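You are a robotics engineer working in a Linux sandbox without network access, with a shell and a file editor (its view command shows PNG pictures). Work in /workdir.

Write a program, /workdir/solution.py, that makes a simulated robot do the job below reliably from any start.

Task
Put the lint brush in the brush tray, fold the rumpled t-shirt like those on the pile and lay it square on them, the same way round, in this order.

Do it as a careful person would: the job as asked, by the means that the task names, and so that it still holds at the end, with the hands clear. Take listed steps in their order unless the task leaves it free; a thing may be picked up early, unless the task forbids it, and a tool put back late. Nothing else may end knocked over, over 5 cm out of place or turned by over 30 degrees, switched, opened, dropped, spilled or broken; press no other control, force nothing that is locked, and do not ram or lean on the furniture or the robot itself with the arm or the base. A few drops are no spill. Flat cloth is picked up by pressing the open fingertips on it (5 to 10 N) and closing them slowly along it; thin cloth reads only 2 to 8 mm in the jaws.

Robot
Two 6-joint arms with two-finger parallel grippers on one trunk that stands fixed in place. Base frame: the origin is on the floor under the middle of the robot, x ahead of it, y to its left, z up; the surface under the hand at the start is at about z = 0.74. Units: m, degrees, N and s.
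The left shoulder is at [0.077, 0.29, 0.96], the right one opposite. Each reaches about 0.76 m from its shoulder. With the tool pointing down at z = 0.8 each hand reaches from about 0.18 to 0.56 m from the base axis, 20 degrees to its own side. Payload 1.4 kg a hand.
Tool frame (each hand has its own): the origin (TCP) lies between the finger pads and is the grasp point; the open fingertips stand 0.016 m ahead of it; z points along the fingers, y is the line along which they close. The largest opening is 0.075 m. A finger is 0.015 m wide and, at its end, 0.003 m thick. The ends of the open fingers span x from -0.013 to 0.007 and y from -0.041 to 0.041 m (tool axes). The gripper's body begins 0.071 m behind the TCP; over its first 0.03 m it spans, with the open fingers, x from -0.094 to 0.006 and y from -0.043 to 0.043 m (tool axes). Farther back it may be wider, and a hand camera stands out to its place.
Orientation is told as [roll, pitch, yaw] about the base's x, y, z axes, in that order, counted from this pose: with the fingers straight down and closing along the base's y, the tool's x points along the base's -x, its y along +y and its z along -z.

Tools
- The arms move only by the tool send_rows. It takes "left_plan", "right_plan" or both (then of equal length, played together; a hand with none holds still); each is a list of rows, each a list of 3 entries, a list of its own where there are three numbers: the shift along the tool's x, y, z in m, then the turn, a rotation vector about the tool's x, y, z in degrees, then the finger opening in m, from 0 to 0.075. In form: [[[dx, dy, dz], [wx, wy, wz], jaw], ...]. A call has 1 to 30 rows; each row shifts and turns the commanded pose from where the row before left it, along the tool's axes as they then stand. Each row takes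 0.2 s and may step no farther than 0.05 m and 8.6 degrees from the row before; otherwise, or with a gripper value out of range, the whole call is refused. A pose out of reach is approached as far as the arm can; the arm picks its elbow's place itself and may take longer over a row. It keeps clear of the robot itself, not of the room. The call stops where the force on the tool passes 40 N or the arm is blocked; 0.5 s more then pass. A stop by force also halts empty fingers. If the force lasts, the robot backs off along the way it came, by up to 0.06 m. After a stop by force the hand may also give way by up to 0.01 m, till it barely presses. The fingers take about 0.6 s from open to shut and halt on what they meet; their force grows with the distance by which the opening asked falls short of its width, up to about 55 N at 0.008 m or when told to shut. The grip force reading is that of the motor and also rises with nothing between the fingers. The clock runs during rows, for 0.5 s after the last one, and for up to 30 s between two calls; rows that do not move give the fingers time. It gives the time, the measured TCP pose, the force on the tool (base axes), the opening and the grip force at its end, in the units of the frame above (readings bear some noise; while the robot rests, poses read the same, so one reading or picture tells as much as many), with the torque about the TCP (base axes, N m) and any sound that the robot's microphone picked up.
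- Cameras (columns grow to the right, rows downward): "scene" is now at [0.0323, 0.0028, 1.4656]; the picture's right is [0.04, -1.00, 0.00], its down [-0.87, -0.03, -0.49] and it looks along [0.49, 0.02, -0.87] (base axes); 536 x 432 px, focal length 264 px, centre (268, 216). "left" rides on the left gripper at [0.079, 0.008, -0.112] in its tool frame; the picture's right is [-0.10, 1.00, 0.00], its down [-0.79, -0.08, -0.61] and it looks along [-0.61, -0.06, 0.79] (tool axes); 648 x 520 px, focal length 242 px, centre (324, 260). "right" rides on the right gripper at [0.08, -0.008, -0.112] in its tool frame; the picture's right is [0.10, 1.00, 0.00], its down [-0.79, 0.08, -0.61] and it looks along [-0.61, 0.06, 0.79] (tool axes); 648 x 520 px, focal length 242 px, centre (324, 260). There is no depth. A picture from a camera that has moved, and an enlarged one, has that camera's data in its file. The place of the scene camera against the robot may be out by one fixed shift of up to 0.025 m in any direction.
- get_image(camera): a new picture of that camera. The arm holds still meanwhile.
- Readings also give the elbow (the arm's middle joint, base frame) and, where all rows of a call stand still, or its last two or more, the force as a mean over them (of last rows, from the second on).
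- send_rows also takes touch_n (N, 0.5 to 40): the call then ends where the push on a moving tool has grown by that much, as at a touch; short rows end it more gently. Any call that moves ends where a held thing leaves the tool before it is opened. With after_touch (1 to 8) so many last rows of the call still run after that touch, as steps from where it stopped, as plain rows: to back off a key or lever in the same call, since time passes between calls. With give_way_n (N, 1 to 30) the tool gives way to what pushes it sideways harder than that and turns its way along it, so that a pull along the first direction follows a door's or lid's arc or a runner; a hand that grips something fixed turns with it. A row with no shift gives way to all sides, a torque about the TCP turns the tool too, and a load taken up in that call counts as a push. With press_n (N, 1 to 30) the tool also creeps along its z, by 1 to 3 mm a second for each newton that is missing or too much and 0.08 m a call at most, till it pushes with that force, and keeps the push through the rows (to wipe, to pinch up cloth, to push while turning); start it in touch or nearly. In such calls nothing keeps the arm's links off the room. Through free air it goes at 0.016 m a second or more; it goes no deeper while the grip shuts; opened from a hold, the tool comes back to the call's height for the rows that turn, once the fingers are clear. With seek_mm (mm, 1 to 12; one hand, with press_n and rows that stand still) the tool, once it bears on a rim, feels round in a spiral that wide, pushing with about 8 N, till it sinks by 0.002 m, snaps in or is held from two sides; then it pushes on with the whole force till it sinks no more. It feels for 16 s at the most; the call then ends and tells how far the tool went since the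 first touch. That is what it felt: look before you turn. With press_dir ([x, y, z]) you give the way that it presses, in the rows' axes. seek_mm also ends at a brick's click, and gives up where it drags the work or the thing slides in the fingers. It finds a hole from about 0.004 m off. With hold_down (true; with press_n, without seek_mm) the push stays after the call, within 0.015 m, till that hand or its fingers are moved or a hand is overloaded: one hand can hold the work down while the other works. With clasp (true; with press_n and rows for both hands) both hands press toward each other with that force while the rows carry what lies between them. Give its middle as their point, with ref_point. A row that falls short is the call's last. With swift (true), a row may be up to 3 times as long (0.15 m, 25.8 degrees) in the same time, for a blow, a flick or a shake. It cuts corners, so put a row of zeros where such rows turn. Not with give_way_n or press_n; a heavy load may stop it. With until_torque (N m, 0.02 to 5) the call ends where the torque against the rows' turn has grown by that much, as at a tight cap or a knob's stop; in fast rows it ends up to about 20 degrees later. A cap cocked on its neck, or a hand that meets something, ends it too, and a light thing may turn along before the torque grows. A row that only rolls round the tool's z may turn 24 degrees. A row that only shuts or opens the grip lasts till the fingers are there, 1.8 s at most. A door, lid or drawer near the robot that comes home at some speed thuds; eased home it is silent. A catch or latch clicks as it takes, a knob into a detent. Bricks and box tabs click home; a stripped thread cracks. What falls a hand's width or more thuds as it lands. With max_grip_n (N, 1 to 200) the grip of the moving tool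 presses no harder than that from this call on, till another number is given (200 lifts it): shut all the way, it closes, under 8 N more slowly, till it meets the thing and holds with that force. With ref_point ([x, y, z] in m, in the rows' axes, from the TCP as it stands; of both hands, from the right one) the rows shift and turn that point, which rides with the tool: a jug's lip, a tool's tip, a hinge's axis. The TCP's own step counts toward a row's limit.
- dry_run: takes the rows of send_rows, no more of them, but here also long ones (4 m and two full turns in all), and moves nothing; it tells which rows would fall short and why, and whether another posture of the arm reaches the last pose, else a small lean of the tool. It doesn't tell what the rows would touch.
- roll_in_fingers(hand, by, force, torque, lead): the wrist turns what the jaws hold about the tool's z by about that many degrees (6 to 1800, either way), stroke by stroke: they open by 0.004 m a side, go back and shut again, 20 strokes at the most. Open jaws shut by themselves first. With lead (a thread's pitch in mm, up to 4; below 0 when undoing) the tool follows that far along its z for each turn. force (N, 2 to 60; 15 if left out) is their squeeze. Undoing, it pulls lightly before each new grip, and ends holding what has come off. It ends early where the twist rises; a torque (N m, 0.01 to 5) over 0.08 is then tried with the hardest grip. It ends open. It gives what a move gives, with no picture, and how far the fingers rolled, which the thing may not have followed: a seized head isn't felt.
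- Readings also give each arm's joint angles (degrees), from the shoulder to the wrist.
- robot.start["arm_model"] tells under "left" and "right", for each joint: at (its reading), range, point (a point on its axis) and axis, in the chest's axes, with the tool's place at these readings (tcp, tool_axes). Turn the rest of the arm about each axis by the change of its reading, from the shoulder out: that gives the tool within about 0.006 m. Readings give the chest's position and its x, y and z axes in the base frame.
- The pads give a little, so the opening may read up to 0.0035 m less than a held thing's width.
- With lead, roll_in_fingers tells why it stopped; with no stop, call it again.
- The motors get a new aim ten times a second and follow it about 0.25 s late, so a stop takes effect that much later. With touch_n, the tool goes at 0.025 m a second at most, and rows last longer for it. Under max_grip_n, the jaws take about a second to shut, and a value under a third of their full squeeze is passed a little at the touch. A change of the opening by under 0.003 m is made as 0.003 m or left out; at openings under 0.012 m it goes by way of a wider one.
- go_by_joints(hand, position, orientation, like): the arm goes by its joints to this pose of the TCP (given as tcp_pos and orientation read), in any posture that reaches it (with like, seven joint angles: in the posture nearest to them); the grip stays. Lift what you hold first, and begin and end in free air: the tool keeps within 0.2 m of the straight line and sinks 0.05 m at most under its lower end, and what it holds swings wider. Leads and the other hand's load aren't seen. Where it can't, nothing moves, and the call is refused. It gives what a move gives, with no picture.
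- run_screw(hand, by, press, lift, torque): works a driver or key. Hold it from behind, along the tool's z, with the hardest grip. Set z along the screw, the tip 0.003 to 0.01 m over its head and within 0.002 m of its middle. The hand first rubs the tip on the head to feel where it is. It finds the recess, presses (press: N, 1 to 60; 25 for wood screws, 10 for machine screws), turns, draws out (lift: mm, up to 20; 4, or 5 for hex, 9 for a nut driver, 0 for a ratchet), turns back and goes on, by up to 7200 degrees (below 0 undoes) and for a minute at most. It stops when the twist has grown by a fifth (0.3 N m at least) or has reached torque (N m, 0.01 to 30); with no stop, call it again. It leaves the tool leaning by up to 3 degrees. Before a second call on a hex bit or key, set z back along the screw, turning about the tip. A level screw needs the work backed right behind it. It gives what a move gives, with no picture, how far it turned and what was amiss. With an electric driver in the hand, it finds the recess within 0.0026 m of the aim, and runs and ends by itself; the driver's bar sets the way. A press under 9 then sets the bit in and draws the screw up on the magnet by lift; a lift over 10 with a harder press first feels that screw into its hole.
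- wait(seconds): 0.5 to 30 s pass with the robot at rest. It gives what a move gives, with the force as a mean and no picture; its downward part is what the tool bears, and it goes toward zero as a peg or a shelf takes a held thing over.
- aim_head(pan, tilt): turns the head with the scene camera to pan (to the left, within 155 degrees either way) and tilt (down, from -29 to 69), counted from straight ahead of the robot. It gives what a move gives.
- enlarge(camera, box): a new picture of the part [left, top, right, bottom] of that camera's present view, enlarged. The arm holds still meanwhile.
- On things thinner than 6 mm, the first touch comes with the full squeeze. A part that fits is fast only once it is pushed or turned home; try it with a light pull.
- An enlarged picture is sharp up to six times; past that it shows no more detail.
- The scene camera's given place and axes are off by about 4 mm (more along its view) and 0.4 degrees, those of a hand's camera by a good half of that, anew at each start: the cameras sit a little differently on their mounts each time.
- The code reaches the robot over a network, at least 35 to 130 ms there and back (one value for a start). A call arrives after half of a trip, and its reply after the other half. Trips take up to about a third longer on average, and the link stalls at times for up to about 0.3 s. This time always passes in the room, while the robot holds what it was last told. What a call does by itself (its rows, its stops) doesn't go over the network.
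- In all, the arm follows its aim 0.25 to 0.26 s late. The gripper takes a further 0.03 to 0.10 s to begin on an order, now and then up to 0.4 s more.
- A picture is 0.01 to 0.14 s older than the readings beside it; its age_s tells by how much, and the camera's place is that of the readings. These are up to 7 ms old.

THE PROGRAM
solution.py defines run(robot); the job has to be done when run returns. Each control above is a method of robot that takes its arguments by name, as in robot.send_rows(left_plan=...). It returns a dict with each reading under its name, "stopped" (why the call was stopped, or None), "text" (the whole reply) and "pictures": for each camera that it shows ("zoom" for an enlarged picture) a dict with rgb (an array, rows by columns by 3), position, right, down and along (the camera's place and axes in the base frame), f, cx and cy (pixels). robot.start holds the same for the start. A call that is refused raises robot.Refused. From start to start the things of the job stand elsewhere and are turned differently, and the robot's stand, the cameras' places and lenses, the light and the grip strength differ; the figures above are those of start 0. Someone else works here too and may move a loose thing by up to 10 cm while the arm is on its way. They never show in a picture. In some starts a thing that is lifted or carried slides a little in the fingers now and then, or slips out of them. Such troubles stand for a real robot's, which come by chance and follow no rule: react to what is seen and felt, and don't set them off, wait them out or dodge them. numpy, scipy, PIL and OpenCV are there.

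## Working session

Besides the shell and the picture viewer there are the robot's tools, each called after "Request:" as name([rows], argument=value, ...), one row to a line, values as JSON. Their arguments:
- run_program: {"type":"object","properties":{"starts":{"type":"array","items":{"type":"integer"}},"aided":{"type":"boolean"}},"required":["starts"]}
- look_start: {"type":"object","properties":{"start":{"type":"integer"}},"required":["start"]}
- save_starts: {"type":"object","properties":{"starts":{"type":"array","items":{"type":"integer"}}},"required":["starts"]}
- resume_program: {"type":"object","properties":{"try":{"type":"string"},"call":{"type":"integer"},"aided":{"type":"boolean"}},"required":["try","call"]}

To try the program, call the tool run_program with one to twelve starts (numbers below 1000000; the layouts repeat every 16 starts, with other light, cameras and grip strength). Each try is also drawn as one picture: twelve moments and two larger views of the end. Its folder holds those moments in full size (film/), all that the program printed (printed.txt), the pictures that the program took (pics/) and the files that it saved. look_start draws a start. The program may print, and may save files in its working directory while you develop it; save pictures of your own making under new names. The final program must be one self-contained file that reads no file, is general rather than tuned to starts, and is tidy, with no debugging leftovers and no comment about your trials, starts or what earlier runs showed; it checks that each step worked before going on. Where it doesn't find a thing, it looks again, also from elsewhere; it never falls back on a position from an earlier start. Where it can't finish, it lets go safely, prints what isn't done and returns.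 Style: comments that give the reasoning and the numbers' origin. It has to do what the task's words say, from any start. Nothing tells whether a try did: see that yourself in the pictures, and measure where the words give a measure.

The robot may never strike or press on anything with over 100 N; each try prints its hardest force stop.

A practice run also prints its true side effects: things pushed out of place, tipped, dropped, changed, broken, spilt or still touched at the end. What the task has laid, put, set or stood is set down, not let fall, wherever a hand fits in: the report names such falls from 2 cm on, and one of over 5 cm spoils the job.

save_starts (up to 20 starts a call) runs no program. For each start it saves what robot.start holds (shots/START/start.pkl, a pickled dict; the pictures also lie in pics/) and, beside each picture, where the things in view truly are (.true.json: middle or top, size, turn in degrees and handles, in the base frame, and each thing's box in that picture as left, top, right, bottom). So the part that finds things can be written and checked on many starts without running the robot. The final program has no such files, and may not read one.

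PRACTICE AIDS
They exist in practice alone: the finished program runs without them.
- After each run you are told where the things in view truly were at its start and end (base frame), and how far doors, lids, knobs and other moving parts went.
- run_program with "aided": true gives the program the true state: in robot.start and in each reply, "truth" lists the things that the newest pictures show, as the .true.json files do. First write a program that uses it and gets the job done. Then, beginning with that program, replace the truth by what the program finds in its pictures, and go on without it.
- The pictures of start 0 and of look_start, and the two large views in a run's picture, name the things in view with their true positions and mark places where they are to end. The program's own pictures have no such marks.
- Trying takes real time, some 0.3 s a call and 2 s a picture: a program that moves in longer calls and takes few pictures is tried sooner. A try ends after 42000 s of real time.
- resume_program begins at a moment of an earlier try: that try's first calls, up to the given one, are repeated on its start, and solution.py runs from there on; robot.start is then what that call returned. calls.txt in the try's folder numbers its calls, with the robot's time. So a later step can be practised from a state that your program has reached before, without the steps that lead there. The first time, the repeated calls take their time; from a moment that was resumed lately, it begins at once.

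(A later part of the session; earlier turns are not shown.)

```bash
cd /workdir; cat dev/motion.py
```

```text
from core import *

OPEN = 0.075
WORK = (0.18, 0.94, -0.66, 0.49)


class Grip:
    """A pinch astride an edge: one finger lands on the table, the other on the cloth."""

    def __init__(self, edge, inward, yaw, deep=0.012, opening=0.052, dip=0, lean=0):
        self.xy = edge + deep * inward
        self.inward, self.yaw, self.opening, self.dip, self.lean = bearing(inward), yaw, opening, dip, lean


class Body:
    """The robot, moved by fingertip poses in the base frame."""

    def __init__(self, robot):
        self.robot = robot
        self.now = robot.start
        self.reach = {h: Reach(robot.start["arm_model"][h], robot.start["chest position"]) for h in HANDS}
        self.aim = {h: self.pose(h) for h in HANDS}
        self.jaw = {h: min(OPEN, self.width(h)) for h in HANDS}
        self.shifts = [np.zeros(2)]

    def pose(self, hand):
        R = Rotation.from_euler("xyz", self.now[hand + "_orientation"], degrees=True).as_matrix() @ DOWN
        return np.array(self.now[hand + "_tcp_pos"]) + TIP * R[:, 2], R

    def offset(self):
        """What the hands' cameras have found so far of the scene camera's error."""
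        return np.median(self.shifts, axis=0)

    def width(self, hand):
        return self.now[hand + "_width"]

    def play(self, tracks, **options):
        count = len(next(iter(tracks.values())))
        for first in range(0, count, 30):
            plans = {}
            for hand, track in tracks.items():
                p, R = self.aim[hand]
                rows = []
                for p2, R2, jaw in track[first:first + 30]:
                    shift = R.T @ (p2 - p - TIP * (R2[:, 2] - R[:, 2]))
                    turn = Rotation.from_matrix(R.T @ R2).as_rotvec(degrees=True)
                    rows.append([shift.tolist(), turn.tolist(), float(np.clip(jaw, 0, OPEN))])
                    p, R = p2, R2
                plans[hand + "_plan"] = rows
            self.now = self.robot.send_rows(**plans, **options)
            short = any("out of reach" in key for key in self.now)
            for hand, track in tracks.items():
                p, R, self.jaw[hand] = track[first:first + 30][-1]
                self.aim[hand] = self.pose(hand) if self.now["stopped"] or short else (p, R)
            if self.now["stopped"] or short:
                return False
        return True

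    def tracks(self, ways, step):
        """Rows through each hand's waypoints (position, attitude, jaw; None keeps the value)."""
        last = {h: (*self.aim[h], self.jaw[h]) for h in ways}
        tracks = {h: [] for h in ways}
        for k in range(len(next(iter(ways.values())))):
            goal = {h: [old if new is None else new for new, old in zip(ways[h][k], last[h])] for h in ways}
            spins = {h: Rotation.from_matrix(last[h][1].T @ goal[h][1]).as_rotvec() for h in ways}
            size = step[k] if isinstance(step, list) else step
            n = max(max(np.linalg.norm(goal[h][0] - last[h][0]) / size, np.degrees(np.linalg.norm(spins[h])) / 8.4) for h in ways)
            n = max(1, int(np.ceil(n - 1e-6)))
            for h in ways:
                p, R, jaw = last[h]
                tracks[h] += [(p + (goal[h][0] - p) * s, R @ spin(spins[h] * s), jaw + (goal[h][2] - jaw) * s)
                              for s in np.arange(1, n + 1) / n]
                last[h] = tracks[h][-1]
        return tracks

    def go(self, ways, step=0.045, rest=0, **options):
        """Move through waypoints, leaning the fingers outward wherever the reach asks for it."""
        tracks = self.tracks({h: way if isinstance(way, list) else [way] for h, way in ways.items()}, step)
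        for h, track in tracks.items():
            reach = self.reach[h]
            leans = np.array([reach.lean(p, R) for p, R, _ in track])
            rows = np.arange(len(track))
            leans = (leans - 5 * np.abs(rows[:, None] - rows)).max(1)
            tracks[h] = [(p, reach.leaned(p, R, lean), jaw) for (p, R, jaw), lean in zip(track, leans)]
        return self.play({h: track + track[-1:] * rest for h, track in self.tracks(tracks, 0.047).items()}, **options)

    def must(self, ways, **how):
        if not self.go(ways, **how):
            raise Trouble(self.now["stopped"] or "a pose was out of reach")

    def settle(self, goals, within=0.003, tries=3):
        """The soft joints stop short of the aim; shift the aim by what is missing."""
        for _ in range(tries):
            miss = {h: goal - self.pose(h)[0] for h, goal in goals.items()}
            miss = {h: m for h, m in miss.items() if np.abs(m).max() >= within}
            if not miss or not self.play({h: [(self.aim[h][0] + np.clip(0.8 * m, -0.015, 0.015), self.aim[h][1], self.jaw[h])] for h, m in miss.items()}):
                break

    def jaws(self, hands, openings, **options):
        return self.play({h: [(*self.aim[h], jaw) for jaw in openings] for h in hands}, **options)

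    def park(self, hands=HANDS):
        homes = {"left": (np.array([0.2, 0.33, 1.005]), attitude(0, 15), OPEN),
                 "right": (np.array([0.18, -0.48, 0.985]), attitude(-50, 10, -50), OPEN)}
        self.go({h: [(homes[h][0] + [0.1, 0, -0.02], *homes[h][1:]), homes[h]] for h in hands})

    def give_up_hold(self):
        """Lower whatever is still held, let go and draw both hands back."""
        holding = [h for h in HANDS if self.jaw[h] < 0.005 and self.width(h) > 0.001]
        if holding:
            self.go({h: (at(np.maximum(self.aim[h][0][:2], [0.27, -1]), TABLE + 0.012), None, None) for h in holding}, step=0.02)
        self.jaws(HANDS, [0.045])
        low = [h for h in HANDS if self.aim[h][0][2] < 0.9]
        if low:
            self.go({h: (at(np.maximum(self.aim[h][0][:2], [0.27, -1]), 0.91), None, None) for h in low})
        for h in sorted(HANDS, key=lambda h: abs(self.aim[h][0][1] - self.reach[h].base[1])):
            self.park([h])

    def face_table(self):
        self.now = self.robot.aim_head(pan=-3, tilt=57)
        self.view = self.robot.get_image(camera="scene")["pictures"]["scene"]

    def look(self, area=WORK):
        """Plan of the table from an enlarged scene picture that just covers it."""
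        corners = [(x, y, TABLE) for x in area[:2] for y in area[2:]]
        uv = project(self.view, corners)
        h, w = self.view["rgb"].shape[:2]
        box = np.r_[np.clip(uv.min(0) - 4, 0, [w, h]), np.clip(uv.max(0) + 4, 0, [w, h])]
        pic = self.robot.enlarge(camera="scene", box=[int(v) for v in box])["pictures"]["zoom"]
        return Plan(dict(pic, position=pic["position"] + np.array([0.004, 0.001, -0.013])), TABLE + 0.005, area)

    def glance(self, hand, xy, z=TABLE + 0.005, size=0.12):
        pic = self.robot.get_image(camera=hand)["pictures"][hand]
        return Plan(pic, z, (xy[0] - size, xy[0] + size, xy[1] - size, xy[1] + size))

    def level(self, hand, xy, grip, surface=TABLE):
        """An attitude that reaches the spot and leans only about the closing line, but for the outer finger's dip."""
        reach = self.reach[hand]
        outward = 1 if abs(wrap(grip.yaw - reach.toward(xy))) < 90 else -1
        options = [tilt(grip.dip, grip.inward) @ attitude(grip.yaw, outward * lean, grip.yaw) for lean in sorted(range(grip.lean or -30, 57, 2), key=abs)]
        score = [min(reach.slack(at(xy, surface + 0.05), R) - 0.014, reach.slack(at(xy, surface), R) - 0.008,
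                     room(at(xy, surface - 0.015), R) - 0.012, 0) for R in options]
        return options[int(np.argmax(score))]

    def hover(self, grips, z=TABLE + 0.045):
        """Bring the hands over their spots, well clear of the platform that the arms stand on."""
        ways = {}
        for h, (xy, R, opening) in grips.items():
            p = self.aim[h][0]
            ways[h] = [(np.array([max(p[0], 0.3, xy[0] - 0.05), p[1], min(p[2], 0.95)]), None, opening),
                       (np.array([max(xy[0] - 0.01, 0.25), xy[1], z + 0.06]), R, None), (at(xy, z), R, None)]
        self.must(ways)

    def pinch(self, spots, surface=TABLE, force=6):
        """Press the hovering, open fingertips on the cloth and close them. Returns the hands that got nothing."""
        above = {}
        for h, xy in spots.items():
            R = self.aim[h][1]
            above[h] = at(xy - 0.025 * R[:2, 2], surface + 0.022 + abs(R[2, 1]) * self.jaw[h] / 2)
        self.play(self.tracks({h: [(above[h] + self.aim[h][0] - self.pose(h)[0], None, None)] for h in spots}, 0.03))
        self.settle(above, tries=2)
        self.play(self.tracks({h: [(self.aim[h][0] - 0.024 * UP, None, None)] for h in spots}, 0.013))
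        down = unit(sum(-self.aim[h][1][2] for h in spots))
        shut = [0, 0, 0, 0, 0.3, 0.55, 0.8, 1, 1, 1]
        pressed = self.play({h: [(self.aim[h][0] - 0.0002 * (i + 1) * UP, self.aim[h][1], 0 if s == 1 else self.jaw[h] + s / 0.8 * (0.014 - self.jaw[h]))
                       for i, s in enumerate(shut)] for h in spots}, press_n=force, press_dir=down.tolist(), max_grip_n=35)
        self.play(self.tracks({h: [(self.aim[h][0] + 0.07 * UP, None, 0)] for h in spots}, 0.035))
        low = [h for h in spots if self.pose(h)[0][2] < surface + 0.012]
        if low:
            self.play({h: [(self.aim[h][0] + 0.03 * UP, self.aim[h][1], 0)] for h in low})
        for h in spots:
            p, R = self.aim[h]
            crept = R @ down
            self.aim[h] = p + crept * (self.pose(h)[0][2] + 0.003 - p[2]) / crept[2], R
        return [h for h in spots if not pressed or not 0.001 < self.width(h) < 0.025]

    def release(self, sweeps, opening=0.025):
        """Open, brush the edge that stood in the jaws flat by the given sweep, and draw back."""
        ways = {}
        for h, sweep in sweeps.items():
            p, R = self.aim[h]
            away = unit(UP - R[:, 2])
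            swept = p + at(sweep, 0.002)
            ways[h] = [(p + 0.0005 * UP, R, opening), (p + 0.001 * UP, R, opening), (swept, R, opening),
                       (swept + 0.04 * away, R, opening), (swept + 0.09 * away, R, opening)]
        self.go(ways, step=[0.02, 0.02, 0.012, 0.02, 0.045])
```

```bash
cd /workdir; cat dev/cloth.py
```

```text
from shape import *

LENGTH, BODY, WIDTH = 0.677, 0.5, 0.286
FLAP = (BODY - WIDTH) / 2


def take(body, plan, pile, grips, surface=TABLE, force=6):
    """Each hand checks its spot with its own camera, then pinches."""
    todo, spots = list(grips), {}
    for attempt in range(3):
        over = {}
        for h in todo:
            xy = np.maximum(grips[h].xy + body.offset(), [0.222, -1])
            over[h] = xy, body.level(h, xy, grips[h], surface), grips[h].opening
        if attempt:
            body.must({h: (at(xy, surface + 0.05), R, opening) for h, (xy, R, opening) in over.items()})
        else:
            body.hover(over, surface + 0.05)
        for h in todo:
            shift, wrong = sight(plan, body.glance(h, over[h][0], plan.z), pile, body.offset())
            body.robot.log('sight', h, grips[h].xy.round(3), shift.round(3), round(wrong, 3))
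            if not attempt and wrong < 0.04 and over[h][1][2, 2] < -0.93:
                body.shifts.append(shift)
            if wrong > 0.08:
                shift = body.offset()
            spots[h] = np.maximum(grips[h].xy + shift, [0.22, -1])
        todo = body.pinch({h: spots[h] for h in todo}, surface, force + 2 * attempt)
        if not todo:
            return spots
    raise Trouble("the fingers got no cloth")


class Line:
    """The shirt held along y between both hands, as on a clothes line."""

    def __init__(self, body, span, yaws, left=0.425):
        self.body, self.span, self.yaws, self.left = body, span, yaws, left

    def move(self, path, step=0.04, rest=0, **how):
        """path: x, z and how much shorter than the taut span the line is there."""
        ways = {h: [] for h in HANDS}
        for x, z, ease in path:
            pitch = np.clip(220 * (z - 0.95), 0, 75) - np.clip(200 * (0.34 - x), 0, 20)
            for h, y in (("left", self.left), ("right", self.left - self.span + ease)):
                ways[h].append((np.array([x, y, z]), tilt(pitch, 0) @ attitude(self.yaws[h]), None))
        self.last = path[-1]
        self.body.must(ways, step=step, rest=rest, **how)

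    def measured(self):
        return self.body.pose("left")[0][1] - self.body.pose("right")[0][1]

    def tighten(self, lag):
        """Draw the hands apart till the cloth holds them back by this much more than the joints' friction does."""
        free = self.span - self.measured()
        for _ in range(7):
            self.span += 0.02
            self.move([self.last], step=0.02, rest=1)
            held = self.span - self.measured() - free
            self.body.robot.log('span', round(self.span, 3), round(free, 3), round(held, 3))
            if held > lag - 0.004:
                break
        self.span += lag - held


def lay(body, line, lag=0.018, near=0.235, out=0.7, mid=0.62, top=1.32):
    line.move([(0.52, top - 0.05, 0.03), (0.52, top, 0)], rest=1)
    line.tighten(lag)
    body.robot.get_image(camera="scene")
    line.move([(0.5, top + 0.01, 0), (out, top - 0.02, 0), (mid, 1.13, 0.005), (near + 0.09, 0.85, lag), (near, 0.785, lag + 0.015), (near, 0.752, lag + 0.02)],
              step=[0.02, 0.047, 0.047, 0.04, 0.03, 0.02])
    body.release({"left": 0.008 * Y, "right": -0.008 * Y})
    body.park()


def spread(body, pile, from_tip=0.18, inset=0.012, hem_in=0.06, band_yaw=-70, **how):
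    plan = body.look()
    plan = Plan(plan.pic, TABLE + 0.025, plan.area)
    mask = shirt_mask(plan, pile.mask)
    edge = outline(plan, mask)
    tip = edge[np.argmax(edge @ [0.6, 1])]
    shoulder = ends_of_line(plan, mask, tip - from_tip * Y, X)[1] - inset * X
    for attempt in range(3):
        spot = shoulder + body.offset() - 0.015 * attempt * X
        R = attitude(band_yaw)
        body.hover({"right": (spot, R, 0.055)}, TABLE + 0.06)
        body.glance("right", spot)
        if not body.pinch({"right": spot}, force=4):
            break
    else:
        raise Trouble("the fingers got no cloth")
    body.must({"right": [(at(shoulder + [0.02, 0.0], 0.83), None, None), (np.array([0.6, -0.13, 0.87]), attitude(band_yaw * 0.8), None)]})
    plan = body.look()
    mask = shirt_mask(plan, pile.mask)
    edge = outline(plan, mask)
    corner = edge[np.argmax(edge @ [-1, 1])]
    hem = ends_of_line(plan, mask, corner - hem_in * Y, X)[0]
    take(body, plan, pile, {"left": Grip(hem, X, 50, 0.008, 0.05)})
    line = Line(body, 0.55, {"left": -20, "right": -75 if band_yaw < 60 else 10})
    body.must({"left": (np.array([0.38, 0.3, 0.95]), attitude(15), None), "right": (np.array([0.56, -0.14, 0.97]), attitude(line.yaws["right"]), None)})
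    lay(body, line, **how)


def turn_over(body, pile, right_yaw=15, line_yaws=(0, 0), **how):
    plan = body.look()
    mask = shirt_mask(plan, pile.mask)
    side = FarSide(plan, mask)
    inward = side.inward - 0.075 if abs(side.inward - 0.167) < 0.025 else FLAP - 0.012
    shoulder = side.shoulder(inward)
    hem = ends_of_line(plan, mask, side.point - inward * side.across, side.axis)[1]
    turned = bearing(side.across)
    body.robot.log('turn', 'area', round(mask.sum() * Plan.CELL ** 2, 4), side.collar, *np.round([side.sharp, side.inward, side.length, turned], 3), hem, shoulder)
    take(body, plan, pile, {"left": Grip(hem, -side.axis, turned), "right": Grip(shoulder, side.axis, turned + right_yaw, 0.009, 0.046)})
    line = Line(body, np.linalg.norm(hem - shoulder) - 0.07, dict(zip(HANDS, line_yaws)))
    line.move([(0.53, 0.93, 0.01)])
    lay(body, line, **how)


def arch(start, end, tuck, bulge=0.25, count=8):
    """Path of a folded edge: it hangs straight down from the fingers while the cloth peels off and settles."""
    half = np.linalg.norm(end - start) / 2 + tuck
    path = []
    for t in np.linspace(-1, 1, count + 1)[1:]:
        q = np.array([t, 1 - abs(t)])
        q += bulge * (unit(q) - q)
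        path.append(at((start + end) / 2 + q[0] * (end - start) / 2, TABLE + 0.01 + 0.005 * (t + 1) + 0.92 * half * q[1]))
    return path


def fold_far(body, pile, width=WIDTH, bulge=0.25):
    plan = body.look()
    mask = shirt_mask(plan, pile.mask)
    edge = outline(plan, mask)
    low, high = np.percentile(edge[:, 1], [1, 99])
    point, axis = side_line(plan, mask, np.linspace(low + 0.06, high - 0.05, 25), 0)
    across = np.array([axis[1], -axis[0]])
    collar = find_collar(edge, -axis)
    corner, tip = (edge[np.argmax(edge @ d)] for d in (across + axis, across - 0.5 * axis))
    top = walk(edge, int(np.argmax(edge @ (across - 0.5 * axis))), int(np.argmax(edge @ -axis)))
    top = top[np.linalg.norm(top - tip, axis=1) > 0.022]
    top = top[top[:, 0] < 0.68]
    body.robot.log('far', point.round(3), round(bearing(axis), 1), 'collar', collar and [round((c - point) @ across, 3) for c in collar[:2]], 'corner', corner, 'tip', tip, top[0])
    grips = {"left": Grip(corner - 0.016 * across, -axis, 5, 0.008, 0.045), "right": Grip(top[0], axis, 22, 0.006, 0.04)}
    spots = take(body, plan, pile, grips)
    ways, sweeps = {}, {}
    for h, out in (("left", axis), ("right", -axis)):
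        beyond = (grips[h].xy - point) @ across - width - 0.004
        end = spots[h] - 2 * beyond * across - 0.008 * out
        ways[h] = [(p, tilt(15 * (1 - k / 3.5), 0) @ attitude(grips[h].yaw * (1 - k / 7)), None) for k, p in enumerate(arch(spots[h], end, 0, bulge))]
        sweeps[h] = -0.015 * across
    body.must({h: way[1:] for h, way in ways.items()}, step=0.025)
    body.release(sweeps)
    body.park()


def strip_of(plan, mask):
    edge = outline(plan, mask)
    low, high = np.percentile(edge[:, 1], [1, 99])
    ys = np.linspace(low + 0.05, high - 0.04, 25)
    (near, a), (far, b) = side_line(plan, mask, ys, 0), side_line(plan, mask, ys, 1)
    axis = unit(a + b)
    return edge, (near, a), (far, b), axis, np.array([axis[1], -axis[0]])


def pleat(body, pile, grip_y=0.2, hem_y=0.135):
    """Draw the hem into the right hand's reach; the slack goes into a loose pleat."""
    plan = body.look()
    mask = shirt_mask(plan, pile.mask)
    edge, near, far, axis, across = strip_of(plan, mask)
    sides = ends_of_line(plan, mask, near[0] + (grip_y - near[0][1]) * near[1], across)
    middle = (sides[0] + sides[1]) / 2
    collar, hem = ends_of_line(plan, mask, middle, axis)
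    body.robot.log('strip', round(bearing(near[1]), 1), round(bearing(far[1]), 1), round((far[0] - near[0]) @ across, 3), collar, hem)
    grips = {"left": Grip(sides[1], -across, bearing(across) - 90, dip=5), "right": Grip(sides[0], across, bearing(across) + 90, dip=5, lean=26)}
    spots = take(body, plan, pile, grips)
    draw = hem[1] - hem_y
    turns = {h: body.aim[h][1] for h in HANDS}
    body.must({h: [(at(spots[h] - part * draw * axis + 0.012 * part * across, z), turns[h], None) for part, z in ((0.25, 0.84), (0.75, 0.83), (1, 0.79), (1, 0.775))] for h in HANDS}, step=0.03)
    body.release({"left": 0.012 * across, "right": -0.005 * across})
    body.park()
    return collar, axis, (hem - collar) @ axis


def fold_hem(body, pile, strip, short=0.04, inside=0.038):
    collar, axis, length = strip
    across = np.array([axis[1], -axis[0]])
    plan = body.look()
    mask = shirt_mask(plan, pile.mask)
    edge = outline(plan, mask)
    corners = {h: edge[np.argmax(edge @ (axis + sign * 0.7 * across))] for h, sign in (("left", 1), ("right", -1))}
    along = unit(corners["left"] - corners["right"])
    inward = np.array([along[1], -along[0]])
    ends = {h: ends_of_line(plan, mask, corners[h] + sign * inside * along, -inward)[1] for h, sign in (("left", -1), ("right", 1))}
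    body.robot.log('hem', corners, ends)
    spots = take(body, plan, pile, {"right": Grip(ends["right"], inward, bearing(along), 0.014, 0.055, dip=3)})
    body.must({"right": (None, tilt(42, 90) @ tilt(8, 180) @ attitude(25), None)})
    spots.update(take(body, plan, pile, {"left": Grip(ends["left"], inward, bearing(along) - 10, 0.014, 0.055, dip=4)}))
    span = np.linalg.norm(spots["left"] - spots["right"]) + 0.002
    base = collar + body.offset()

    def go(stops, step, **how):
        body.must({h: [(at(base + up * axis + sign * span / 2 * across, z), tilt(lean, 90) @ tilt(back, 180) @ attitude(35) if h == "right" else attitude(-30, 25, -90), None)
                       for up, z, lean, back in stops] for h, sign in (("left", 1), ("right", -1))}, step=step, **how)

    land = short + 0.014
    half = (length - short) / 2
    fold = land + half - 0.014
    go([(fold + 0.02, 0.87, 42, 8), (fold + 0.02, TABLE + half - 0.01, 45, 0)], 0.035)
    body.robot.get_image(camera="scene")
    go([(fold - 0.45 * half, TABLE + 0.7 * half, 30, 0), (land + 0.03, TABLE + 0.1, 10, 8), (land, TABLE + 0.055, 5, 10), (land, TABLE + 0.025, 5, 10)], [0.035, 0.035, 0.025, 0.02])
    body.release({h: -0.025 * axis for h in HANDS})
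    body.park()


def stack(body, pile, below=0.055):
    plan = body.look()
    plan = Plan(plan.pic, TABLE + 0.008, plan.area)
    mask = shirt_mask(plan, pile.mask)
    edge, near, far, axis, across = strip_of(plan, mask)
    shoulder = ends_of_line(plan, mask, near[0] + 0.02 * across, axis)[0]
    side = ends_of_line(plan, mask, shoulder + below * axis, across)[0]
    top = ends_of_line(plan, mask, far[0] - 0.035 * across, axis)[0]
    grips = {"left": Grip(side, across, bearing(across) - 85, 0.014, 0.056, dip=8), "right": Grip(top, axis, bearing(across) + 5, 0.027, 0.075, dip=6)}
    body.robot.log('packet', round(bearing(axis), 1), round((far[0] - near[0]) @ across, 3), round(np.ptp(edge @ axis), 3), side, top)
    spots = take(body, plan, pile, {"left": grips["left"]})
    body.must({"left": (None, tilt(42, -90) @ attitude(-80), None)})
    spots.update(take(body, plan, pile, {"right": grips["right"]}))
    # Where the gripped points belong: the packet turned over and laid on the pile, middle on middle.
    middle = (edge @ across).mean() * across + ((edge @ axis).max() + (edge @ axis).min()) / 2 * axis
    ahead = heading(wrap(pile.yaw, 180))
    left = np.array([-ahead[1], ahead[0]])
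    goals = {h: pile.middle + body.offset() - ((g.xy - middle) @ axis) * ahead - ((g.xy - middle) @ across) * left for h, g in grips.items()}
    hang = (edge @ axis).max() - np.mean([g.xy @ axis for g in grips.values()])
    carry(body, spots, goals, hang, ahead)


def carry(body, spots, goals, hang, ahead):
    span = np.linalg.norm(spots["right"] - spots["left"]) - 0.004
    mid = (spots["left"] + spots["right"]) / 2
    first = bearing(spots["right"] - spots["left"])
    end = (goals["left"] + goals["right"]) / 2
    last = bearing(goals["right"] - goals["left"])
    body.robot.log('carry', spots, goals, round(hang, 3))

    def go(stops, step, **how):
        ways = {h: [] for h in HANDS}
        for xy, z, turn, left_yaw, right_yaw in stops:
            ways["left"].append((at(xy - span / 2 * heading(turn), z), tilt(42, -90) @ attitude(left_yaw), None))
            ways["right"].append((at(xy + span / 2 * heading(turn), z), attitude(right_yaw), None))
        body.must(ways, step=step, **how)

    high = PILE_TOP + hang + 0.035
    near = end - (hang - 0.01) * ahead
    go([(mid + [0, 0.03], 0.88, first, -70, 5), (mid + [0, 0.1], 1.03, first, -35, 0), (mid + [0, 0.08], high, first, -10, 0)], 0.035)
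    body.robot.get_image(camera="scene")
    go([(np.array([0.33, -0.26]), high, -45, -10, -45), (end * [0, 1] + [0.3, 0], high, last, 0, -85), (near, high, last, 0, -85)], 0.03, rest=2)
    body.robot.get_image(camera="scene")
    body.robot.get_image(camera="right")
    go([(near, high - 0.03, last, 0, -85), (near + 0.04 * ahead, high - 0.07, last, 0, -85), (end - 0.04 * ahead, PILE_TOP + 0.1, last, 5, -85),
        (end, PILE_TOP + 0.055, last, 5, -85), (end, PILE_TOP + 0.02, last, 5, -85)], 0.025)
    body.robot.get_image(camera="scene")
    body.robot.get_image(camera="right")
    body.release({"left": 0.03 * heading(126), "right": 0.04 * ahead}, opening=0.03)
    body.go({"left": (np.array([0.3, 0.0, 0.98]), attitude(-45), None)})
    body.park()
```

```bash
cd /workdir; cat dev/shape.py; cat dev/brush.py
```

```text
from brush import *

PILE_TOP = TABLE + 0.04
X, Y = np.array([1.0, 0.0]), np.array([0.0, 1.0])


def outline(plan, mask):
    contours, _ = cv2.findContours(mask.astype(np.uint8), cv2.RETR_EXTERNAL, cv2.CHAIN_APPROX_NONE)
    c = max(contours, key=len)[:, 0]
    return plan.xy[c[:, 1], c[:, 0]]


def find_pile(plan):
    parts = blobs(opened(filled(plan.blue), 0.008), 0.04)
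    def fullness(blob):
        _, _, a, b = box_of(plan.xy[blob])
        return blob.sum() * Plan.CELL ** 2 / (a * b)
    return max(parts, key=fullness)


def shirt_mask(plan, pile):
    return filled(blobs(opened(closed(plan.blue, 0.002) & ~grown(pile, 0.006), 0.004), 0.02)[0])


def find_collar(edge, toward):
    """The two collar points: ends of the hull's side that spans the neck hollow."""
    hull = np.sort(cv2.convexHull(np.round(edge * 1000).astype(np.int32), returnPoints=False)[:, 0])
    centre = edge.mean(0)
    best = None
    for i, j in zip(hull, np.roll(hull, -1)):
        a, b = edge[i], edge[j]
        span = np.linalg.norm(b - a)
        if not 0.12 < span < 0.21:
            continue
        out = unit([b[1] - a[1], a[0] - b[0]])
        out *= np.sign(out @ (a - centre))
        between = edge[i:j] if i < j else np.r_[edge[i:], edge[:j]]
        depth = ((a - between) @ out).max()
        if 0.008 < depth < 0.05 and out @ toward > 0.7 and (best is None or out @ toward > best[0]):
            best = out @ toward, a, b, out
    return best and best[1:]


def ends_of_line(plan, mask, point, direction):
    s = np.arange(-0.8, 0.8, 0.001)
    pts = point + s[:, None] * direction
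    rc = np.round(plan.cell(pts)).astype(int)
    ok = (rc >= 0).all(1) & (rc < mask.shape).all(1)
    inside = pts[ok][mask[rc[ok, 0], rc[ok, 1]]]
    return inside[0], inside[-1]


def fit_line(points):
    vx, vy, x, y = cv2.fitLine(points.astype(np.float32) * 1000, cv2.DIST_HUBER, 2, 0.01, 0.01)[:, 0]
    return np.array([x, y]) / 1000, np.array([vx, vy], float)


def walk(edge, start, end):
    """The outline from one of its points to another, the short way round."""
    n = len(edge)
    step = 1 if (end - start) % n < n / 2 else -1
    return edge[(start + step * np.arange((step * (end - start)) % n + 1)) % n]


def peaks(edge, reach=12):
    """How far each point of the outline stands out from the chord between its neighbours."""
    before, after = np.roll(edge, reach, 0), np.roll(edge, -reach, 0)
    chord = after - before
    normal = np.c_[chord[:, 1], -chord[:, 0]] / np.maximum(np.linalg.norm(chord, axis=1), 1e-6)[:, None]
    normal *= np.sign(np.sum(normal * (edge - edge.mean(0))))
    return np.sum((edge - before) * normal, 1)


def side_line(plan, mask, ys, end):
    point, axis = fit_line(np.array([ends_of_line(plan, mask, y * Y, X)[end] for y in ys]))
    return point, axis * np.sign(axis[1])


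class FarSide:
    """The far side of a shirt that lies across the table with its hem at the left."""

    def __init__(self, plan, mask):
        self.edge = edge = outline(plan, mask)
        self.corner = edge[np.argmax(edge @ [0.8, 1])]
        self.point, self.axis = side_line(plan, mask, self.corner[1] - np.linspace(0.04, 0.32, 25), 1)
        self.across = np.array([self.axis[1], -self.axis[0]])
        inward, up = (self.point - edge) @ self.across, (self.corner - edge) @ self.axis
        tip = int(np.argmax(0.5 * up - inward))
        sharp = peaks(edge)
        collar = int(np.argmax(np.where((inward > 0.11) & (inward < 0.23) & (up > 0.5), sharp + 0.1 * up - 0.02 * inward, -1)))
        self.top = walk(edge, collar, tip)
        self.tip, self.collar = edge[tip], edge[collar]
        self.sharp, self.inward, self.length = sharp[collar], inward[collar], up[collar]

    def shoulder(self, inward):
        """The point of the shoulder's edge that lies so far inside the side seam."""
        return self.top[np.argmin(np.abs((self.point - self.top) @ self.across - inward))]


def sight(plan, near, pile, guess):
    """The shift that carries the scene camera's plan onto a hand camera's plan of the same cloth."""
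    rgb = cv2.GaussianBlur(near.rgb.astype(np.float32), (0, 0), 0.8) + 4
    colour, grey = np.log(rgb[..., 2] / rgb[..., 0]), rgb.mean(-1)
    table = near.seen & (near.xy[..., 0] - guess[0] > 0.18)
    cloth = colour > np.mean(np.percentile(colour[table], [6, 94]))
    finger = ~cloth & (grey < 0.42 * np.percentile(grey[table & ~cloth], 90))
    middle = near.xy.mean((0, 1))
    weight = np.exp(-0.5 * np.sum((near.xy - middle) ** 2, -1) / 0.06 ** 2) * ~grown(opened(finger, 0.002) | ~table, 0.004)
    for z in (TABLE, PILE_TOP):
        weight *= ~pile.covers(near.lift(near.xy, z) - guess, 0.012)
    n = 20
    row, col = np.round(plan.cell(near.origin - guess)).astype(int)
    pad = 200
    known = np.pad(plan.blue, pad)[pad + row - n:pad + row + cloth.shape[0] + n, pad + col - n:pad + col + cloth.shape[1] + n]
    wrong = cv2.matchTemplate(known.astype(np.float32), (weight * (1 - 2 * cloth)).astype(np.float32), cv2.TM_CCORR) + np.sum(weight * cloth)
    shifts = near.origin - plan.origin + Plan.CELL * (np.moveaxis(np.mgrid[-n:n + 1, -n:n + 1], 0, -1) + [row, col])
    cost = wrong * Plan.CELL ** 2 + 0.4 * np.sum((shifts - guess) ** 2, -1)
    best = np.unravel_index(np.argmin(cost), cost.shape)
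    return shifts[best], wrong[best] / weight.sum()


class Pile:
    def __init__(self, plan):
        self.mask = find_pile(plan)
        self.edge = plan.lift(outline(plan, self.mask), PILE_TOP - 0.008)
        self.middle, self.yaw, self.length, self.width = box_of(self.edge)

    def covers(self, xy, margin=0.0):
        rel = xy - self.middle
        return (np.abs(rel @ heading(self.yaw)) < self.length / 2 + margin) & (np.abs(rel @ heading(self.yaw + 90)) < self.width / 2 + margin)
from motion import *

GRIP_BACK = 0.036
HANDLE = 0.011
RELAY, RELAY_YAW = np.array([0.325, 0.21]), -5.0


def brush_attitude(body, hand, spot, yaw):
    """Fingers across the handle. The right hand takes it leaned, as it has to be at the far tray, so the brush lands nearly flat."""
    reach = body.reach[hand]
    turns = sorted((yaw, yaw + 180), key=lambda turn: abs(wrap(turn)))
    options = [attitude(turns[0], lean, turns[0] + 90) for lean in (22, 26, 30) if hand == "right"]
    options += [reach.leaned(spot, attitude(turn), lean) for turn in turns for lean in range(0, 41, 2)]
    for R in options:
        if min(reach.slack(spot, R), reach.slack(spot + 0.04 * UP, R)) > 0.012:
            return R
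    raise Trouble("the brush is out of reach")


def grip_brush(body, hand, middle, yaw):
    """Grip the handle just behind the head. Returns the gripped point of its axis, the brush's bearing and the tool's attitude."""
    spot = at(middle - GRIP_BACK * heading(yaw), TABLE)
    R = brush_attitude(body, hand, spot, yaw)
    high = 0.06 if spot[1] > 0.19 else 0.1
    body.must({hand: [(spot + [0.02, 0, 0.17], R, OPEN), (spot + high * UP, R, OPEN)]})
    near = body.glance(hand, middle, TABLE + BRUSH_TOP, 0.16)
    pad = find_pad(near)
    body.robot.log('pad', hand, middle.round(3), round(yaw), pad)
    if pad:
        # A pad that looks too long lies higher than the table: on the shirt or on the pile.
        eye = near.pic["position"][2]
        top = eye - (eye - near.z) * PAD_LENGTH / pad[2]
        top = near.z if top < near.z + 0.012 else top
        yaw += wrap(pad[1] - yaw, 180)
        seen = near.lift(pad[0], top) - PAD_TO_MIDDLE * heading(yaw)
        if np.linalg.norm(seen - middle) > 0.045 + top - near.z:
            raise Trouble("the brush has been moved")
        spot = at(seen - GRIP_BACK * heading(yaw), top - BRUSH_TOP)
        R = brush_attitude(body, hand, spot, yaw)
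    tip = spot + HANDLE * UP + 0.008 * R[:, 2] + 0.014 * abs(R[2, 1]) * UP
    body.must({hand: [(tip + 0.04 * UP, R, 0.046), (tip, R, None)]}, step=[0.03, 0.015])
    body.settle({hand: tip})
    body.jaws([hand], [0, 0], max_grip_n=40)
    if not 0.015 < body.width(hand) < 0.04:
        raise Trouble("the fingers missed the brush's handle")
    return spot + HANDLE * UP, yaw, R, tip


def carry_brush(body, hand, way, step):
    body.must({hand: way}, step=step)
    if body.width(hand) < 0.012:
        raise Trouble("the brush slipped out of the fingers")


def let_go_brush(body, hand):
    p, R = body.aim[hand]
    body.jaws([hand], [0.042])
    body.go({hand: [(p - 0.045 * R[:, 2] + 0.02 * UP, R, None), (p - 0.1 * R[:, 2] + 0.06 * UP, R, None)]}, step=[0.02, 0.045])


def pass_brush_on(body, middle, yaw):
    """The left hand lays the brush where the right hand, which alone reaches the tray, can take it."""
    hold, yaw, R, tip = grip_brush(body, "left", middle, yaw)
    turn = wrap(RELAY_YAW - yaw, 180)
    R2 = attitude(RELAY_YAW)
    goal = at(RELAY - GRIP_BACK * heading(yaw + turn), TABLE + 0.004)
    carry_brush(body, "left", [(tip + 0.02 * UP, R, None), (at(goal, tip[2] + 0.02), R2, None), (goal, R2, None)], [0.02, 0.03, 0.012])
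    let_go_brush(body, "left")
    body.park(["left"])


def tray_pose(body, tray, hold, yaw, R, tip):
    """Tool pose that lays the held brush along the tray's middle, rolled as little as the reach allows."""
    centre, tray_yaw = tray[:2]
    along = heading(tray_yaw)
    centre = centre - along * np.clip(0.1 * along @ (centre - body.reach["right"].base), -0.012, 0.012)
    for roll in sorted(range(-20, 51, 2), key=abs):
        for head in (tray_yaw, tray_yaw + 180):
            out = head + 90 if heading(head + 90) @ (centre - body.reach["right"].base) > 0 else head - 90
            out += 0.4 * wrap(body.reach["right"].toward(centre) - out)
            turn = tilt(roll, out) @ spin(np.radians(head - yaw) * UP)
            # A rolled head touches the tray's floor with its edge, 0.024 m from the axis.
            goal = at(centre - GRIP_BACK * heading(head), TABLE + 0.006 + HANDLE + 0.02 * abs(np.sin(np.radians(roll)))) + turn @ (tip - hold)
            R2 = turn @ R
            if min(body.reach["right"].slack(goal + rise * UP, R2) for rise in (0, 0.035)) > 0.012:
                return goal, R2
    raise Trouble("the tray is out of reach")


def tray_offset(body, tray):
    """How far the right hand's camera sees the tray to the side of where the scene camera put it."""
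    centre, yaw = tray[:2]
    near = body.glance("right", centre, TABLE + TRAY_RIM * 0.7, 0.2)
    side = heading(yaw + 90)
    # Only the picture above the fingertips is free of the gripper.
    free = near.seen & (project(near.pic, np.dstack([near.xy, np.full(near.seen.shape, near.z)]))[..., 1] < project(near.pic, body.pose("right")[0])[1] - 10)
    along, across = (near.xy - centre) @ heading(yaw), (near.xy - centre) @ side
    band = free & (np.abs(along) < 0.1) & (np.abs(across) < 0.095) & ~near.blue
    dull = opened(band & (near.light < 0.7 * np.percentile(near.light[band], 90)), 0.004)
    if dull.sum() < 500:
        return np.zeros(2)
    low, high = np.percentile(across[dull], [1, 99])
    body.robot.log('tray', round(low, 3), round(high, 3), dull.sum())
    return side * (low + high) / 2 if 0.095 < high - low < 0.145 else np.zeros(2)


def put_in_tray(body, middle, yaw):
    body.must({"right": (np.array([0.32, -0.1, 0.935]), attitude(20), None)})
    hold, yaw, R, tip = grip_brush(body, "right", middle, yaw)
    tray = find_tray(body.look())
    if tray is None:
        raise Trouble("the tray is not to be seen")
    goal, R2 = tray_pose(body, tray, hold, yaw, R, tip)
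    # Low over the rumpled shirt (0.05 m high), so that a brush that slips doesn't fall far.
    half = R @ spin(Rotation.from_matrix(R.T @ R2).as_rotvec() / 2)
    carry_brush(body, "right", [(at(tip, 0.83), R, None), (np.array([0.47, -0.06, 0.85]), half, None),
                                (at(goal - [0.04, 0, 0], 0.84), R2, None), (goal + 0.04 * UP, R2, None)], [0.025, 0.04, 0.04, 0.025])
    goal = goal + at(tray_offset(body, tray), 0)
    body.play(body.tracks({"right": [(goal + 0.025 * UP + body.aim["right"][0] - body.pose("right")[0], R2, None)]}, 0.015))
    body.settle({"right": goal + 0.025 * UP}, tries=1)
    body.play(body.tracks({"right": [(body.aim["right"][0] - 0.027 * UP, None, None)]}, 0.009))
    let_go_brush(body, "right")
    body.park(["right"])


def in_tray(brush, tray):
    """Both ends of the brush (0.185 x 0.048 m) lie within the tray's floor (0.25 x 0.1 m)."""
    ends = brush[0] + np.outer([-0.085, 0.085], heading(brush[1])) - tray[0]
    return np.all(np.abs(ends @ heading(tray[1])) < 0.125) and np.all(np.abs(ends @ heading(tray[1] + 90)) < [0.042, 0.031])


def stow_brush(body):
    for attempt in range(8):
        plan = body.look()
        brush, tray = find_brush(plan), find_tray(plan)
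        body.robot.log('brush', brush, tray)
        try:
            if not brush or not tray:
                raise Trouble("the brush or its tray is not to be seen")
            if in_tray(brush, tray):
                return
            grip = at(brush[0] - GRIP_BACK * heading(brush[1]), TABLE)
            if grip[1] > 0.19 and (np.linalg.norm(brush[0] - RELAY) > 0.035 or abs(wrap(brush[1] - RELAY_YAW, 180)) > 20):
                pass_brush_on(body, *brush)
            else:
                put_in_tray(body, *brush)
        except Trouble as trouble:
            print("Brush:", trouble)
            body.give_up_hold()
    raise Trouble("the brush is not in its tray")
```

```bash
cd /workdir; cat dev/sim.py dev/fake.py dev/clear.py dev/dbg.py dev/st.py dev/stage.py dev/v.py dev/m.py; python3 dev/sim.py
```

```text
import sys,os;sys.path.insert(0,'/workdir/dev')
import fake,cloth,dbg,shape,motion
from cloth import *
from top import loadpic
os.makedirs('/tmp/f_start0',exist_ok=True)
Z='/workdir/runs/016_start1/pics/030_zoom.png'
base=loadpic(Z)
def paint(poly):
    """the start picture with the shirt replaced by a polygon"""
    p=dict(base);im=p['rgb'].copy();q=dict(p,position=p['position']+[.004,.001,-.013])
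    P=lambda pts:np.round(project(q,[(x,y,.745) for x,y in pts])).astype(np.int32)
    cv2.fillPoly(im,[P([(.19,.3),(.66,.3),(.66,-.18),(.63,-.25),(.19,-.25)])],[200,185,165]);cv2.fillPoly(im,[P(poly)],[65,105,145]);p['rgb']=im;return p
DOWNP=[(.215,.435),(.6,.435),(.6,.05),(.66,.02),(.72,-.08),(.5,-.2),(.44,-.225),(.43,-.21),(.36,-.2),(.29,-.21),(.278,-.225),(.215,-.205)]
STRIP=[(.215,.435),(.5,.435),(.5,-.205),(.44,-.225),(.43,-.21),(.36,-.2),(.29,-.21),(.278,-.225),(.215,-.205)]
PLEAT=[(.23,.135),(.51,.135)]+STRIP[2:]
PACK=[(.215,.135),(.5,.135)]+STRIP[2:]
class F(fake.Fake):
    cur=base
    def enlarge(s,**k): return {'pictures':{'zoom':s.cur}}
os.chdir('/tmp/f_start0');f=F([]);r=dbg.Spy(f);b=Body(r);b.face_table();b.park();b.view=loadpic('/workdir/runs/016_start1/pics/002_scene.png')
cloth.sight=lambda plan,near,pile,guess:(guess,0)
g0=Body.glance
def glance(self,hand,xy,z=.745,size=.12):
    p=g0(self,hand,xy,z,size);p.blue[:]=False;return p
Body.glance=glance
pile=Pile(b.look());print(pile.middle,pile.length,pile.width,pile.yaw)
def stage(n,fn,poly=None,**k):
    print('--',n,'from call',f.t)
    if poly: f.cur=paint(poly)
    return fn(b,pile,**k)
UP1=[(.215,.44),(.6,.435),(.59,.05),(.63,.04),(.69,-.06),(.5,-.19),(.44,-.225),(.43,-.21),(.36,-.2),(.29,-.21),(.278,-.225),(.215,-.205)]
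if __name__=='__main__':
    stage('spread',spread);stage('turn',turn_over,UP1);stage('far',fold_far,DOWNP);s=stage('pleat',pleat,STRIP);stage('hem',fold_hem,PLEAT,strip=s);stage('stack',stack,PACK);print(f.now['clock'])
"""dry run of the solution against saved pictures: checks code paths and reach"""
import sys,pickle,glob,numpy as np,os
from top import loadpic
from core import *
from clear import clearance
class Fake:
    Refused=RuntimeError
    def __init__(s,zooms):
        s.start=pickle.load(open('/workdir/shots/1/start.pkl','rb'));s.now=dict(s.start);s.now.pop('pictures');s.zooms=list(zooms);s.t=0
        s.reach={h:Reach(s.start['arm_model'][h],s.start['chest position']) for h in HANDS}
    def send_rows(s,**kw):
        r=dict(s.now);pose={h:(np.array(r[h+'_tcp_pos']),Rotation.from_euler('xyz',r[h+'_orientation'],degrees=True).as_matrix()@DOWN) for h in HANDS}
        n=max(len(v) for k,v in kw.items() if k.endswith('_plan'));worst=(1,'');bad=None
        for i in range(n):
            for h in HANDS:
                if h+'_plan' not in kw: continue
                d,w,j=kw[h+'_plan'][i];p,R=pose[h];k=3 if kw.get('swift') else 1
                assert np.linalg.norm(d)<=.05*k and np.linalg.norm(w)<=8.6*k,(d,w)
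                p=p+R@d;R=R@spin(np.radians(w));pose[h]=p,R
                sl,q,dd=s.reach[h].solve(p,R)
                if sl<.001 or dd<.1 or (np.abs(q-[0,90,0])>[87,87,117]).any(): bad=(h,i,np.round(p,3),round(sl,3),np.round(q),round(dd,2))
                r[h+'_tcp_pos']=list(np.round(p,5));r[h+'_orientation']=list(Rotation.from_matrix(R@DOWN).as_euler('xyz',degrees=True));r[h+'_width']=max(j,.004)
            c=clearance(pose,.035)
            if c[0]<worst[0]: worst=(round(c[0],3),c[1],i,[np.round(pose[h][0],2).tolist() for h in HANDS])
        if bad: print('UNREACH call',s.t,*bad)
        if worst[0]<.015: print('CLOSE call',s.t,*worst)
        s.t+=1;r['clock']=round(r['clock']+.2*n+.6,1);s.now=r;return r
    def aim_head(s,**k): return s.now
    def get_image(s,camera): return {'pictures':{camera:loadpic('/workdir/runs/007_start1/pics/003_scene.png') if camera=='scene' else s.start['pictures'][camera]}}
    def enlarge(s,**k): return {'pictures':{'zoom':loadpic(s.zooms.pop(0) if len(s.zooms)>1 else s.zooms[0])}}
if __name__=='__main__':
    os.makedirs('/tmp/f_start0',exist_ok=True);zs=[os.path.abspath(z) for z in sys.argv[1:]];os.chdir('/tmp/f_start0')
    import runpy
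    runpy.run_path('/workdir/solution.py')['run'](Fake(zs))
"""capsule model of the arms: clearance between them, to the wall, platform and table"""
import pickle,numpy as np
from core import *
S=pickle.load(open('/workdir/shots/1/start.pkl','rb'))
REACH={h:Reach(S['arm_model'][h],S['chest position']) for h in HANDS}
def parts(h,tcp,R):
    r=REACH[h];wrist=tcp-R@r.tool;out=at(unit(wrist[:2]-r.base),0);z=R[:,2];u=unit([z@out,z[2]])
    v=np.array([np.linalg.norm(wrist[:2]-r.base),wrist[2]])-r.neck*u-r.shoulder;d=np.linalg.norm(v)
    a=np.arccos(np.clip((d*d+r.upper**2-r.fore**2)/(2*d*r.upper),-1,1));e=r.shoulder+r.upper*heading(bearing(v)+np.degrees(a))
    P=lambda q:at(r.base,q[1])+out*q[0]
    T=lambda *q:tcp+R@np.array(q)
    segs={'base':(at(r.base,.89),P(r.shoulder),.05),'upper':(P(r.shoulder),P(e),.045),'fore':(P(e),P(r.shoulder+v),.045),'neck':(P(r.shoulder+v),wrist,.04),
          'hand':(wrist,T(-.044,0,-.105),.036),'rail':(T(-.044,-.025,-.09),T(-.044,.025,-.09),.03),'rail2':(T(-.075,0,-.086),T(-.01,0,-.086),.02),'cam':(T(-.02,0,-.125),T(.08,0,-.115),.018),'finger':(T(-.04,0,-.07),T(0,0,.006),.01)}
    s=np.linspace(0,1,9)[:,None]
    return {k:(a+(b-a)*s,rad) for k,(a,b,rad) in segs.items()}
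def clearance(poses,margin=0):
    P={h:parts(h,*poses[h]) for h in HANDS};out=[]
    for k,(a,ra) in P['left'].items():
        for m,(b,rb) in P['right'].items(): out.append((np.linalg.norm(a[:,None]-b,axis=2).min()-ra-rb-margin,f'L{k}-R{m}'))
    for h in HANDS:
        out.append((room(poses[h][0]+TIP*poses[h][1][:,2],poses[h][1])+.008,h+' platform'))
        for k,(a,r) in P[h].items():
            out.append((.495-a[:,1].max()-r+.015,f'{h} {k}-wall'))
            if k!='finger':
                top=np.where((a[:,1]<-.24)&(a[:,0]<.56),.78,.74);out.append(((a[:,2]-top).min()-r+.015,f'{h} {k}-table'))
            if k not in('base','upper'): out.append((np.linalg.norm(a[:,:2]-[0,0],axis=1).min()-r-.04,f'{h} {k}-post'))
    return min(out)
import sys,time,pickle,json,numpy as np
class Spy:
    """logs every call to log.txt"""
    def __init__(s,robot):
        s._r=robot;s.Refused=robot.Refused;s.start=dict(robot.start);s.n=0;s.t0=time.time();s.truth=robot.start.get('truth')
        s.f=open('log.txt','w',buffering=1)
        if 'arm_model' not in s.start: s.start['arm_model']=pickle.load(open('/workdir/shots/0/start.pkl','rb'))['arm_model']
        s.body=None
    def log(s,*a): print(*a,file=s.f)
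    def shirt(s):
        for t in s.truth or []:
            if t['name']=='cleanroom t-shirt': return t
    def __getattr__(s,name):
        fn=getattr(s._r,name)
        def call(**kw):
            r=fn(**kw);s.n+=1
            if r.get('truth'): s.truth=r['truth']
            o={k:(len(v) if 'plan' in k else v) for k,v in kw.items()}
            s.log(f'#{s.n} {name} {o} t={r.get("clock")} real={time.time()-s.t0:.0f}',*(['STOP',r['stopped']] if r.get('stopped') else []),*[f'!!{k}: {v}' for k,v in r.items() if 'reach' in k or 'sound' in k or 'short' in k])
            if name=='send_rows':
                for h in('left','right'):
                    if h+'_plan' in kw: s.log('     ',h[0],r[h+'_tcp_pos'],r[h+'_orientation'],'F',r[h+'_wrist_force'],'w',r[h+'_width'],'g',r[h+'_gripper_force'])
            if name in('enlarge','get_image') and kw['camera']=='scene' and r.get('truth') and s.shirt():
                t=s.shirt();s.log('      shirt',t.get('own_corners'),'neck',t.get('neck'),'open',t.get('lies_open'),'top',t.get('top_z'),{k:v for k,v in t.items() if k not in('own_corners','neck','lies_open','top_z','corners','box','name','centre')})
            if name=='enlarge' and r.get('truth'): s.log('      things',[(t['name'][:10],t.get('centre') or t.get('top'),t.get('yaw'),t.get('tilt'),t.get('size')) for t in r['truth'] if t['name']!='cleanroom t-shirt'])
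            return r
        return call
def which(robot):
    import os
    return int(os.getcwd().split('start')[-1].split('_')[0])
def state(body,tag):
    pickle.dump(dict(aim=body.aim,jaw=body.jaw,view=body.view,shifts=body.shifts,pile=getattr(body,"pile",None),n=body.robot.n),open(f'state_{tag}.pkl','wb'));body.robot.log('== state',tag,'after call',body.robot.n)
def restore(body,path):
    d=pickle.load(open(path,'rb'));body.aim=d['aim'];body.jaw=d['jaw'];body.view=d["view"];body.shifts=d.get("shifts",[np.array([0,.003])]*3);body.pile=d["pile"]
"""st.py out cols res run tags [starts]: top view of the first zoom picture after each named state"""
import sys,glob,re,os
from top import *
from mont import mont
out,cols,res,run,tags=sys.argv[1:6];starts=sys.argv[6:];ims=[];lab=[]
for d in sorted(glob.glob(f'runs/{run}_start*'),key=lambda d:int(d.split('start')[-1])):
    s=d.split('start')[-1]
    if starts and s not in starts: continue
    txt=open(d+'/log.txt').read();z=sorted(glob.glob(d+'/pics/*zoom.png'))
    for tag in tags.split(','):
        m=re.search(r'== state '+tag+r'\b',txt)
        k=len(re.findall(r'#\d+ enlarge',txt[:m.start()])) if m else 999
        if k>=len(z):
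            continue
        p=loadpic(z[k]);p['position']=p['position']+[.004,.001,-.013]
        yr=(-.6,-.1) if tag=='done' else (float(os.environ.get('Y0',-.3)),.5)
        ims.append(top(p,z=.79 if tag=='done' else .745,res=float(res),xr=(.15,float(os.environ.get('X1',.76))),yr=yr));lab.append(f'{s} {tag}')
mont(ims,out,int(cols),1,lab)
"""stage.py run stage... : log lines of the named stages, compact"""
import sys,re,glob
run=sys.argv[1];want=sys.argv[2].split(',');starts=sys.argv[3:]
for d in sorted(glob.glob(f'runs/{run}_start*')):
    if starts and d.split('start')[-1] not in starts: continue
    txt=open(d+'/log.txt').read();parts=re.split(r'== state (\w+).*\n',txt);print('=====',d)
    for body,name in zip(parts[::2],parts[1::2]+['rest']):
        if name not in want: continue
        out=[]
        for l in body.split('\n'):
            if re.match(r'#\d+ (get_image|enlarge)',l) or l.strip().startswith(('shirt','things')) or not l: continue
            l=re.sub(r"\{'(left|right)_plan': (\d+)(, 'right_plan': \d+)?",r'\2',l);l=re.sub(r" real=\d+|'press_dir': \[.*?\], |'|send_rows|\}| hand out of reach, approached as far as the arm can","",l)
            l=re.sub(r'(\.\d{3})\d+',r'\1',l);l=re.sub(r'\[([-\d]+)\.\d, ([-\d]+)\.\d, ([-\d]+)\.\d\]',r'[\1 \2 \3]',l).replace('0.','.').replace(',','')
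            if l.startswith('  '): out[-1]+=' |'+l.strip()
            else: out.append(l)
        print('\n'.join(out))
"""v.py out cols res file... : top views for scene pictures"""
import sys,glob
from top import *
from mont import mont
fs=sys.argv[4:];ims=[]
for f in fs:
    p=loadpic(f)
    if 'zoom' in f or 'scene' in f: p['position']=p['position']+[.004,.001,-.013]
    ims.append(top(p,res=float(sys.argv[3]),xr=(.14,.8),yr=(float(__import__("os").environ.get("Y0",-.62)),.52)))
mont(ims,sys.argv[1],int(sys.argv[2]),1,[f.replace('runs/','').replace('/pics','') for f in fs])
"""m.py out cols height file... : montage with a common height"""
import sys,cv2
from mont import mont
H=int(sys.argv[3]);fs=sys.argv[4:];ims=[cv2.imread(f) for f in fs]
mont([cv2.resize(i,None,fx=H/i.shape[0],fy=H/i.shape[0],interpolation=cv2.INTER_AREA) for i in ims],sys.argv[1],int(sys.argv[2]),1,[f.replace('runs/','').replace('/pics','') for f in fs])
[ 0.36881494 -0.389617  ] 0.3566902160644531 0.2831850891113281 0.8615261912345886
-- spread from call 1
-- turn from call 25
-- far from call 43
-- pleat from call 51
CLOSE call 51 -0.011 Lupper-Rneck 22 [[0.48, 0.2, 0.86], [0.25, 0.19, 0.86]]
CLOSE call 52 0.007 right platform 0 [[0.49, 0.2, 0.78], [0.22, 0.18, 0.78]]
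CLOSE call 53 0.007 right platform 0 [[0.49, 0.2, 0.77], [0.22, 0.18, 0.77]]
CLOSE call 54 0.007 right platform 0 [[0.49, 0.2, 0.76], [0.22, 0.18, 0.75]]
CLOSE call 55 0.005 Lupper-Rneck 1 [[0.49, 0.2, 0.82], [0.22, 0.18, 0.82]]
CLOSE call 56 0.011 Lupper-Rneck 0 [[0.49, 0.17, 0.83], [0.22, 0.16, 0.83]]
-- hem from call 59
CLOSE call 65 -0.0 Lcam-Rrail2 12 [[0.47, 0.12, 0.8], [0.27, 0.11, 0.82]]
CLOSE call 66 -0.001 Lcam-Rrail2 0 [[0.47, 0.12, 0.78], [0.27, 0.11, 0.82]]
CLOSE call 67 0.0 Lcam-Rrail2 0 [[0.47, 0.12, 0.77], [0.27, 0.11, 0.82]]
CLOSE call 68 0.004 Lcam-Rrail2 6 [[0.47, 0.12, 0.75], [0.27, 0.11, 0.82]]
CLOSE call 69 -0.001 Lcam-Rrail2 0 [[0.47, 0.12, 0.79], [0.27, 0.11, 0.82]]
CLOSE call 71 0.011 Lcam-Rrail2 14 [[0.45, -0.14, 0.78], [0.26, -0.15, 0.78]]
CLOSE call 72 0.011 Lcam-Rrail2 2 [[0.45, -0.15, 0.78], [0.26, -0.16, 0.78]]
-- stack from call 74
CLOSE call 74 0.013 left platform 16 [[0.22, -0.16, 0.8], [0.18, -0.48, 1.0]]
CLOSE call 75 0.009 left platform 0 [[0.22, -0.16, 0.78], [0.18, -0.48, 1.0]]
CLOSE call 76 0.009 left platform 0 [[0.22, -0.16, 0.77], [0.18, -0.48, 1.0]]
CLOSE call 77 0.009 left platform 0 [[0.22, -0.16, 0.76], [0.18, -0.48, 1.0]]
CLOSE call 78 0.009 left platform 0 [[0.22, -0.16, 0.79], [0.18, -0.48, 1.0]]
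202.0
```

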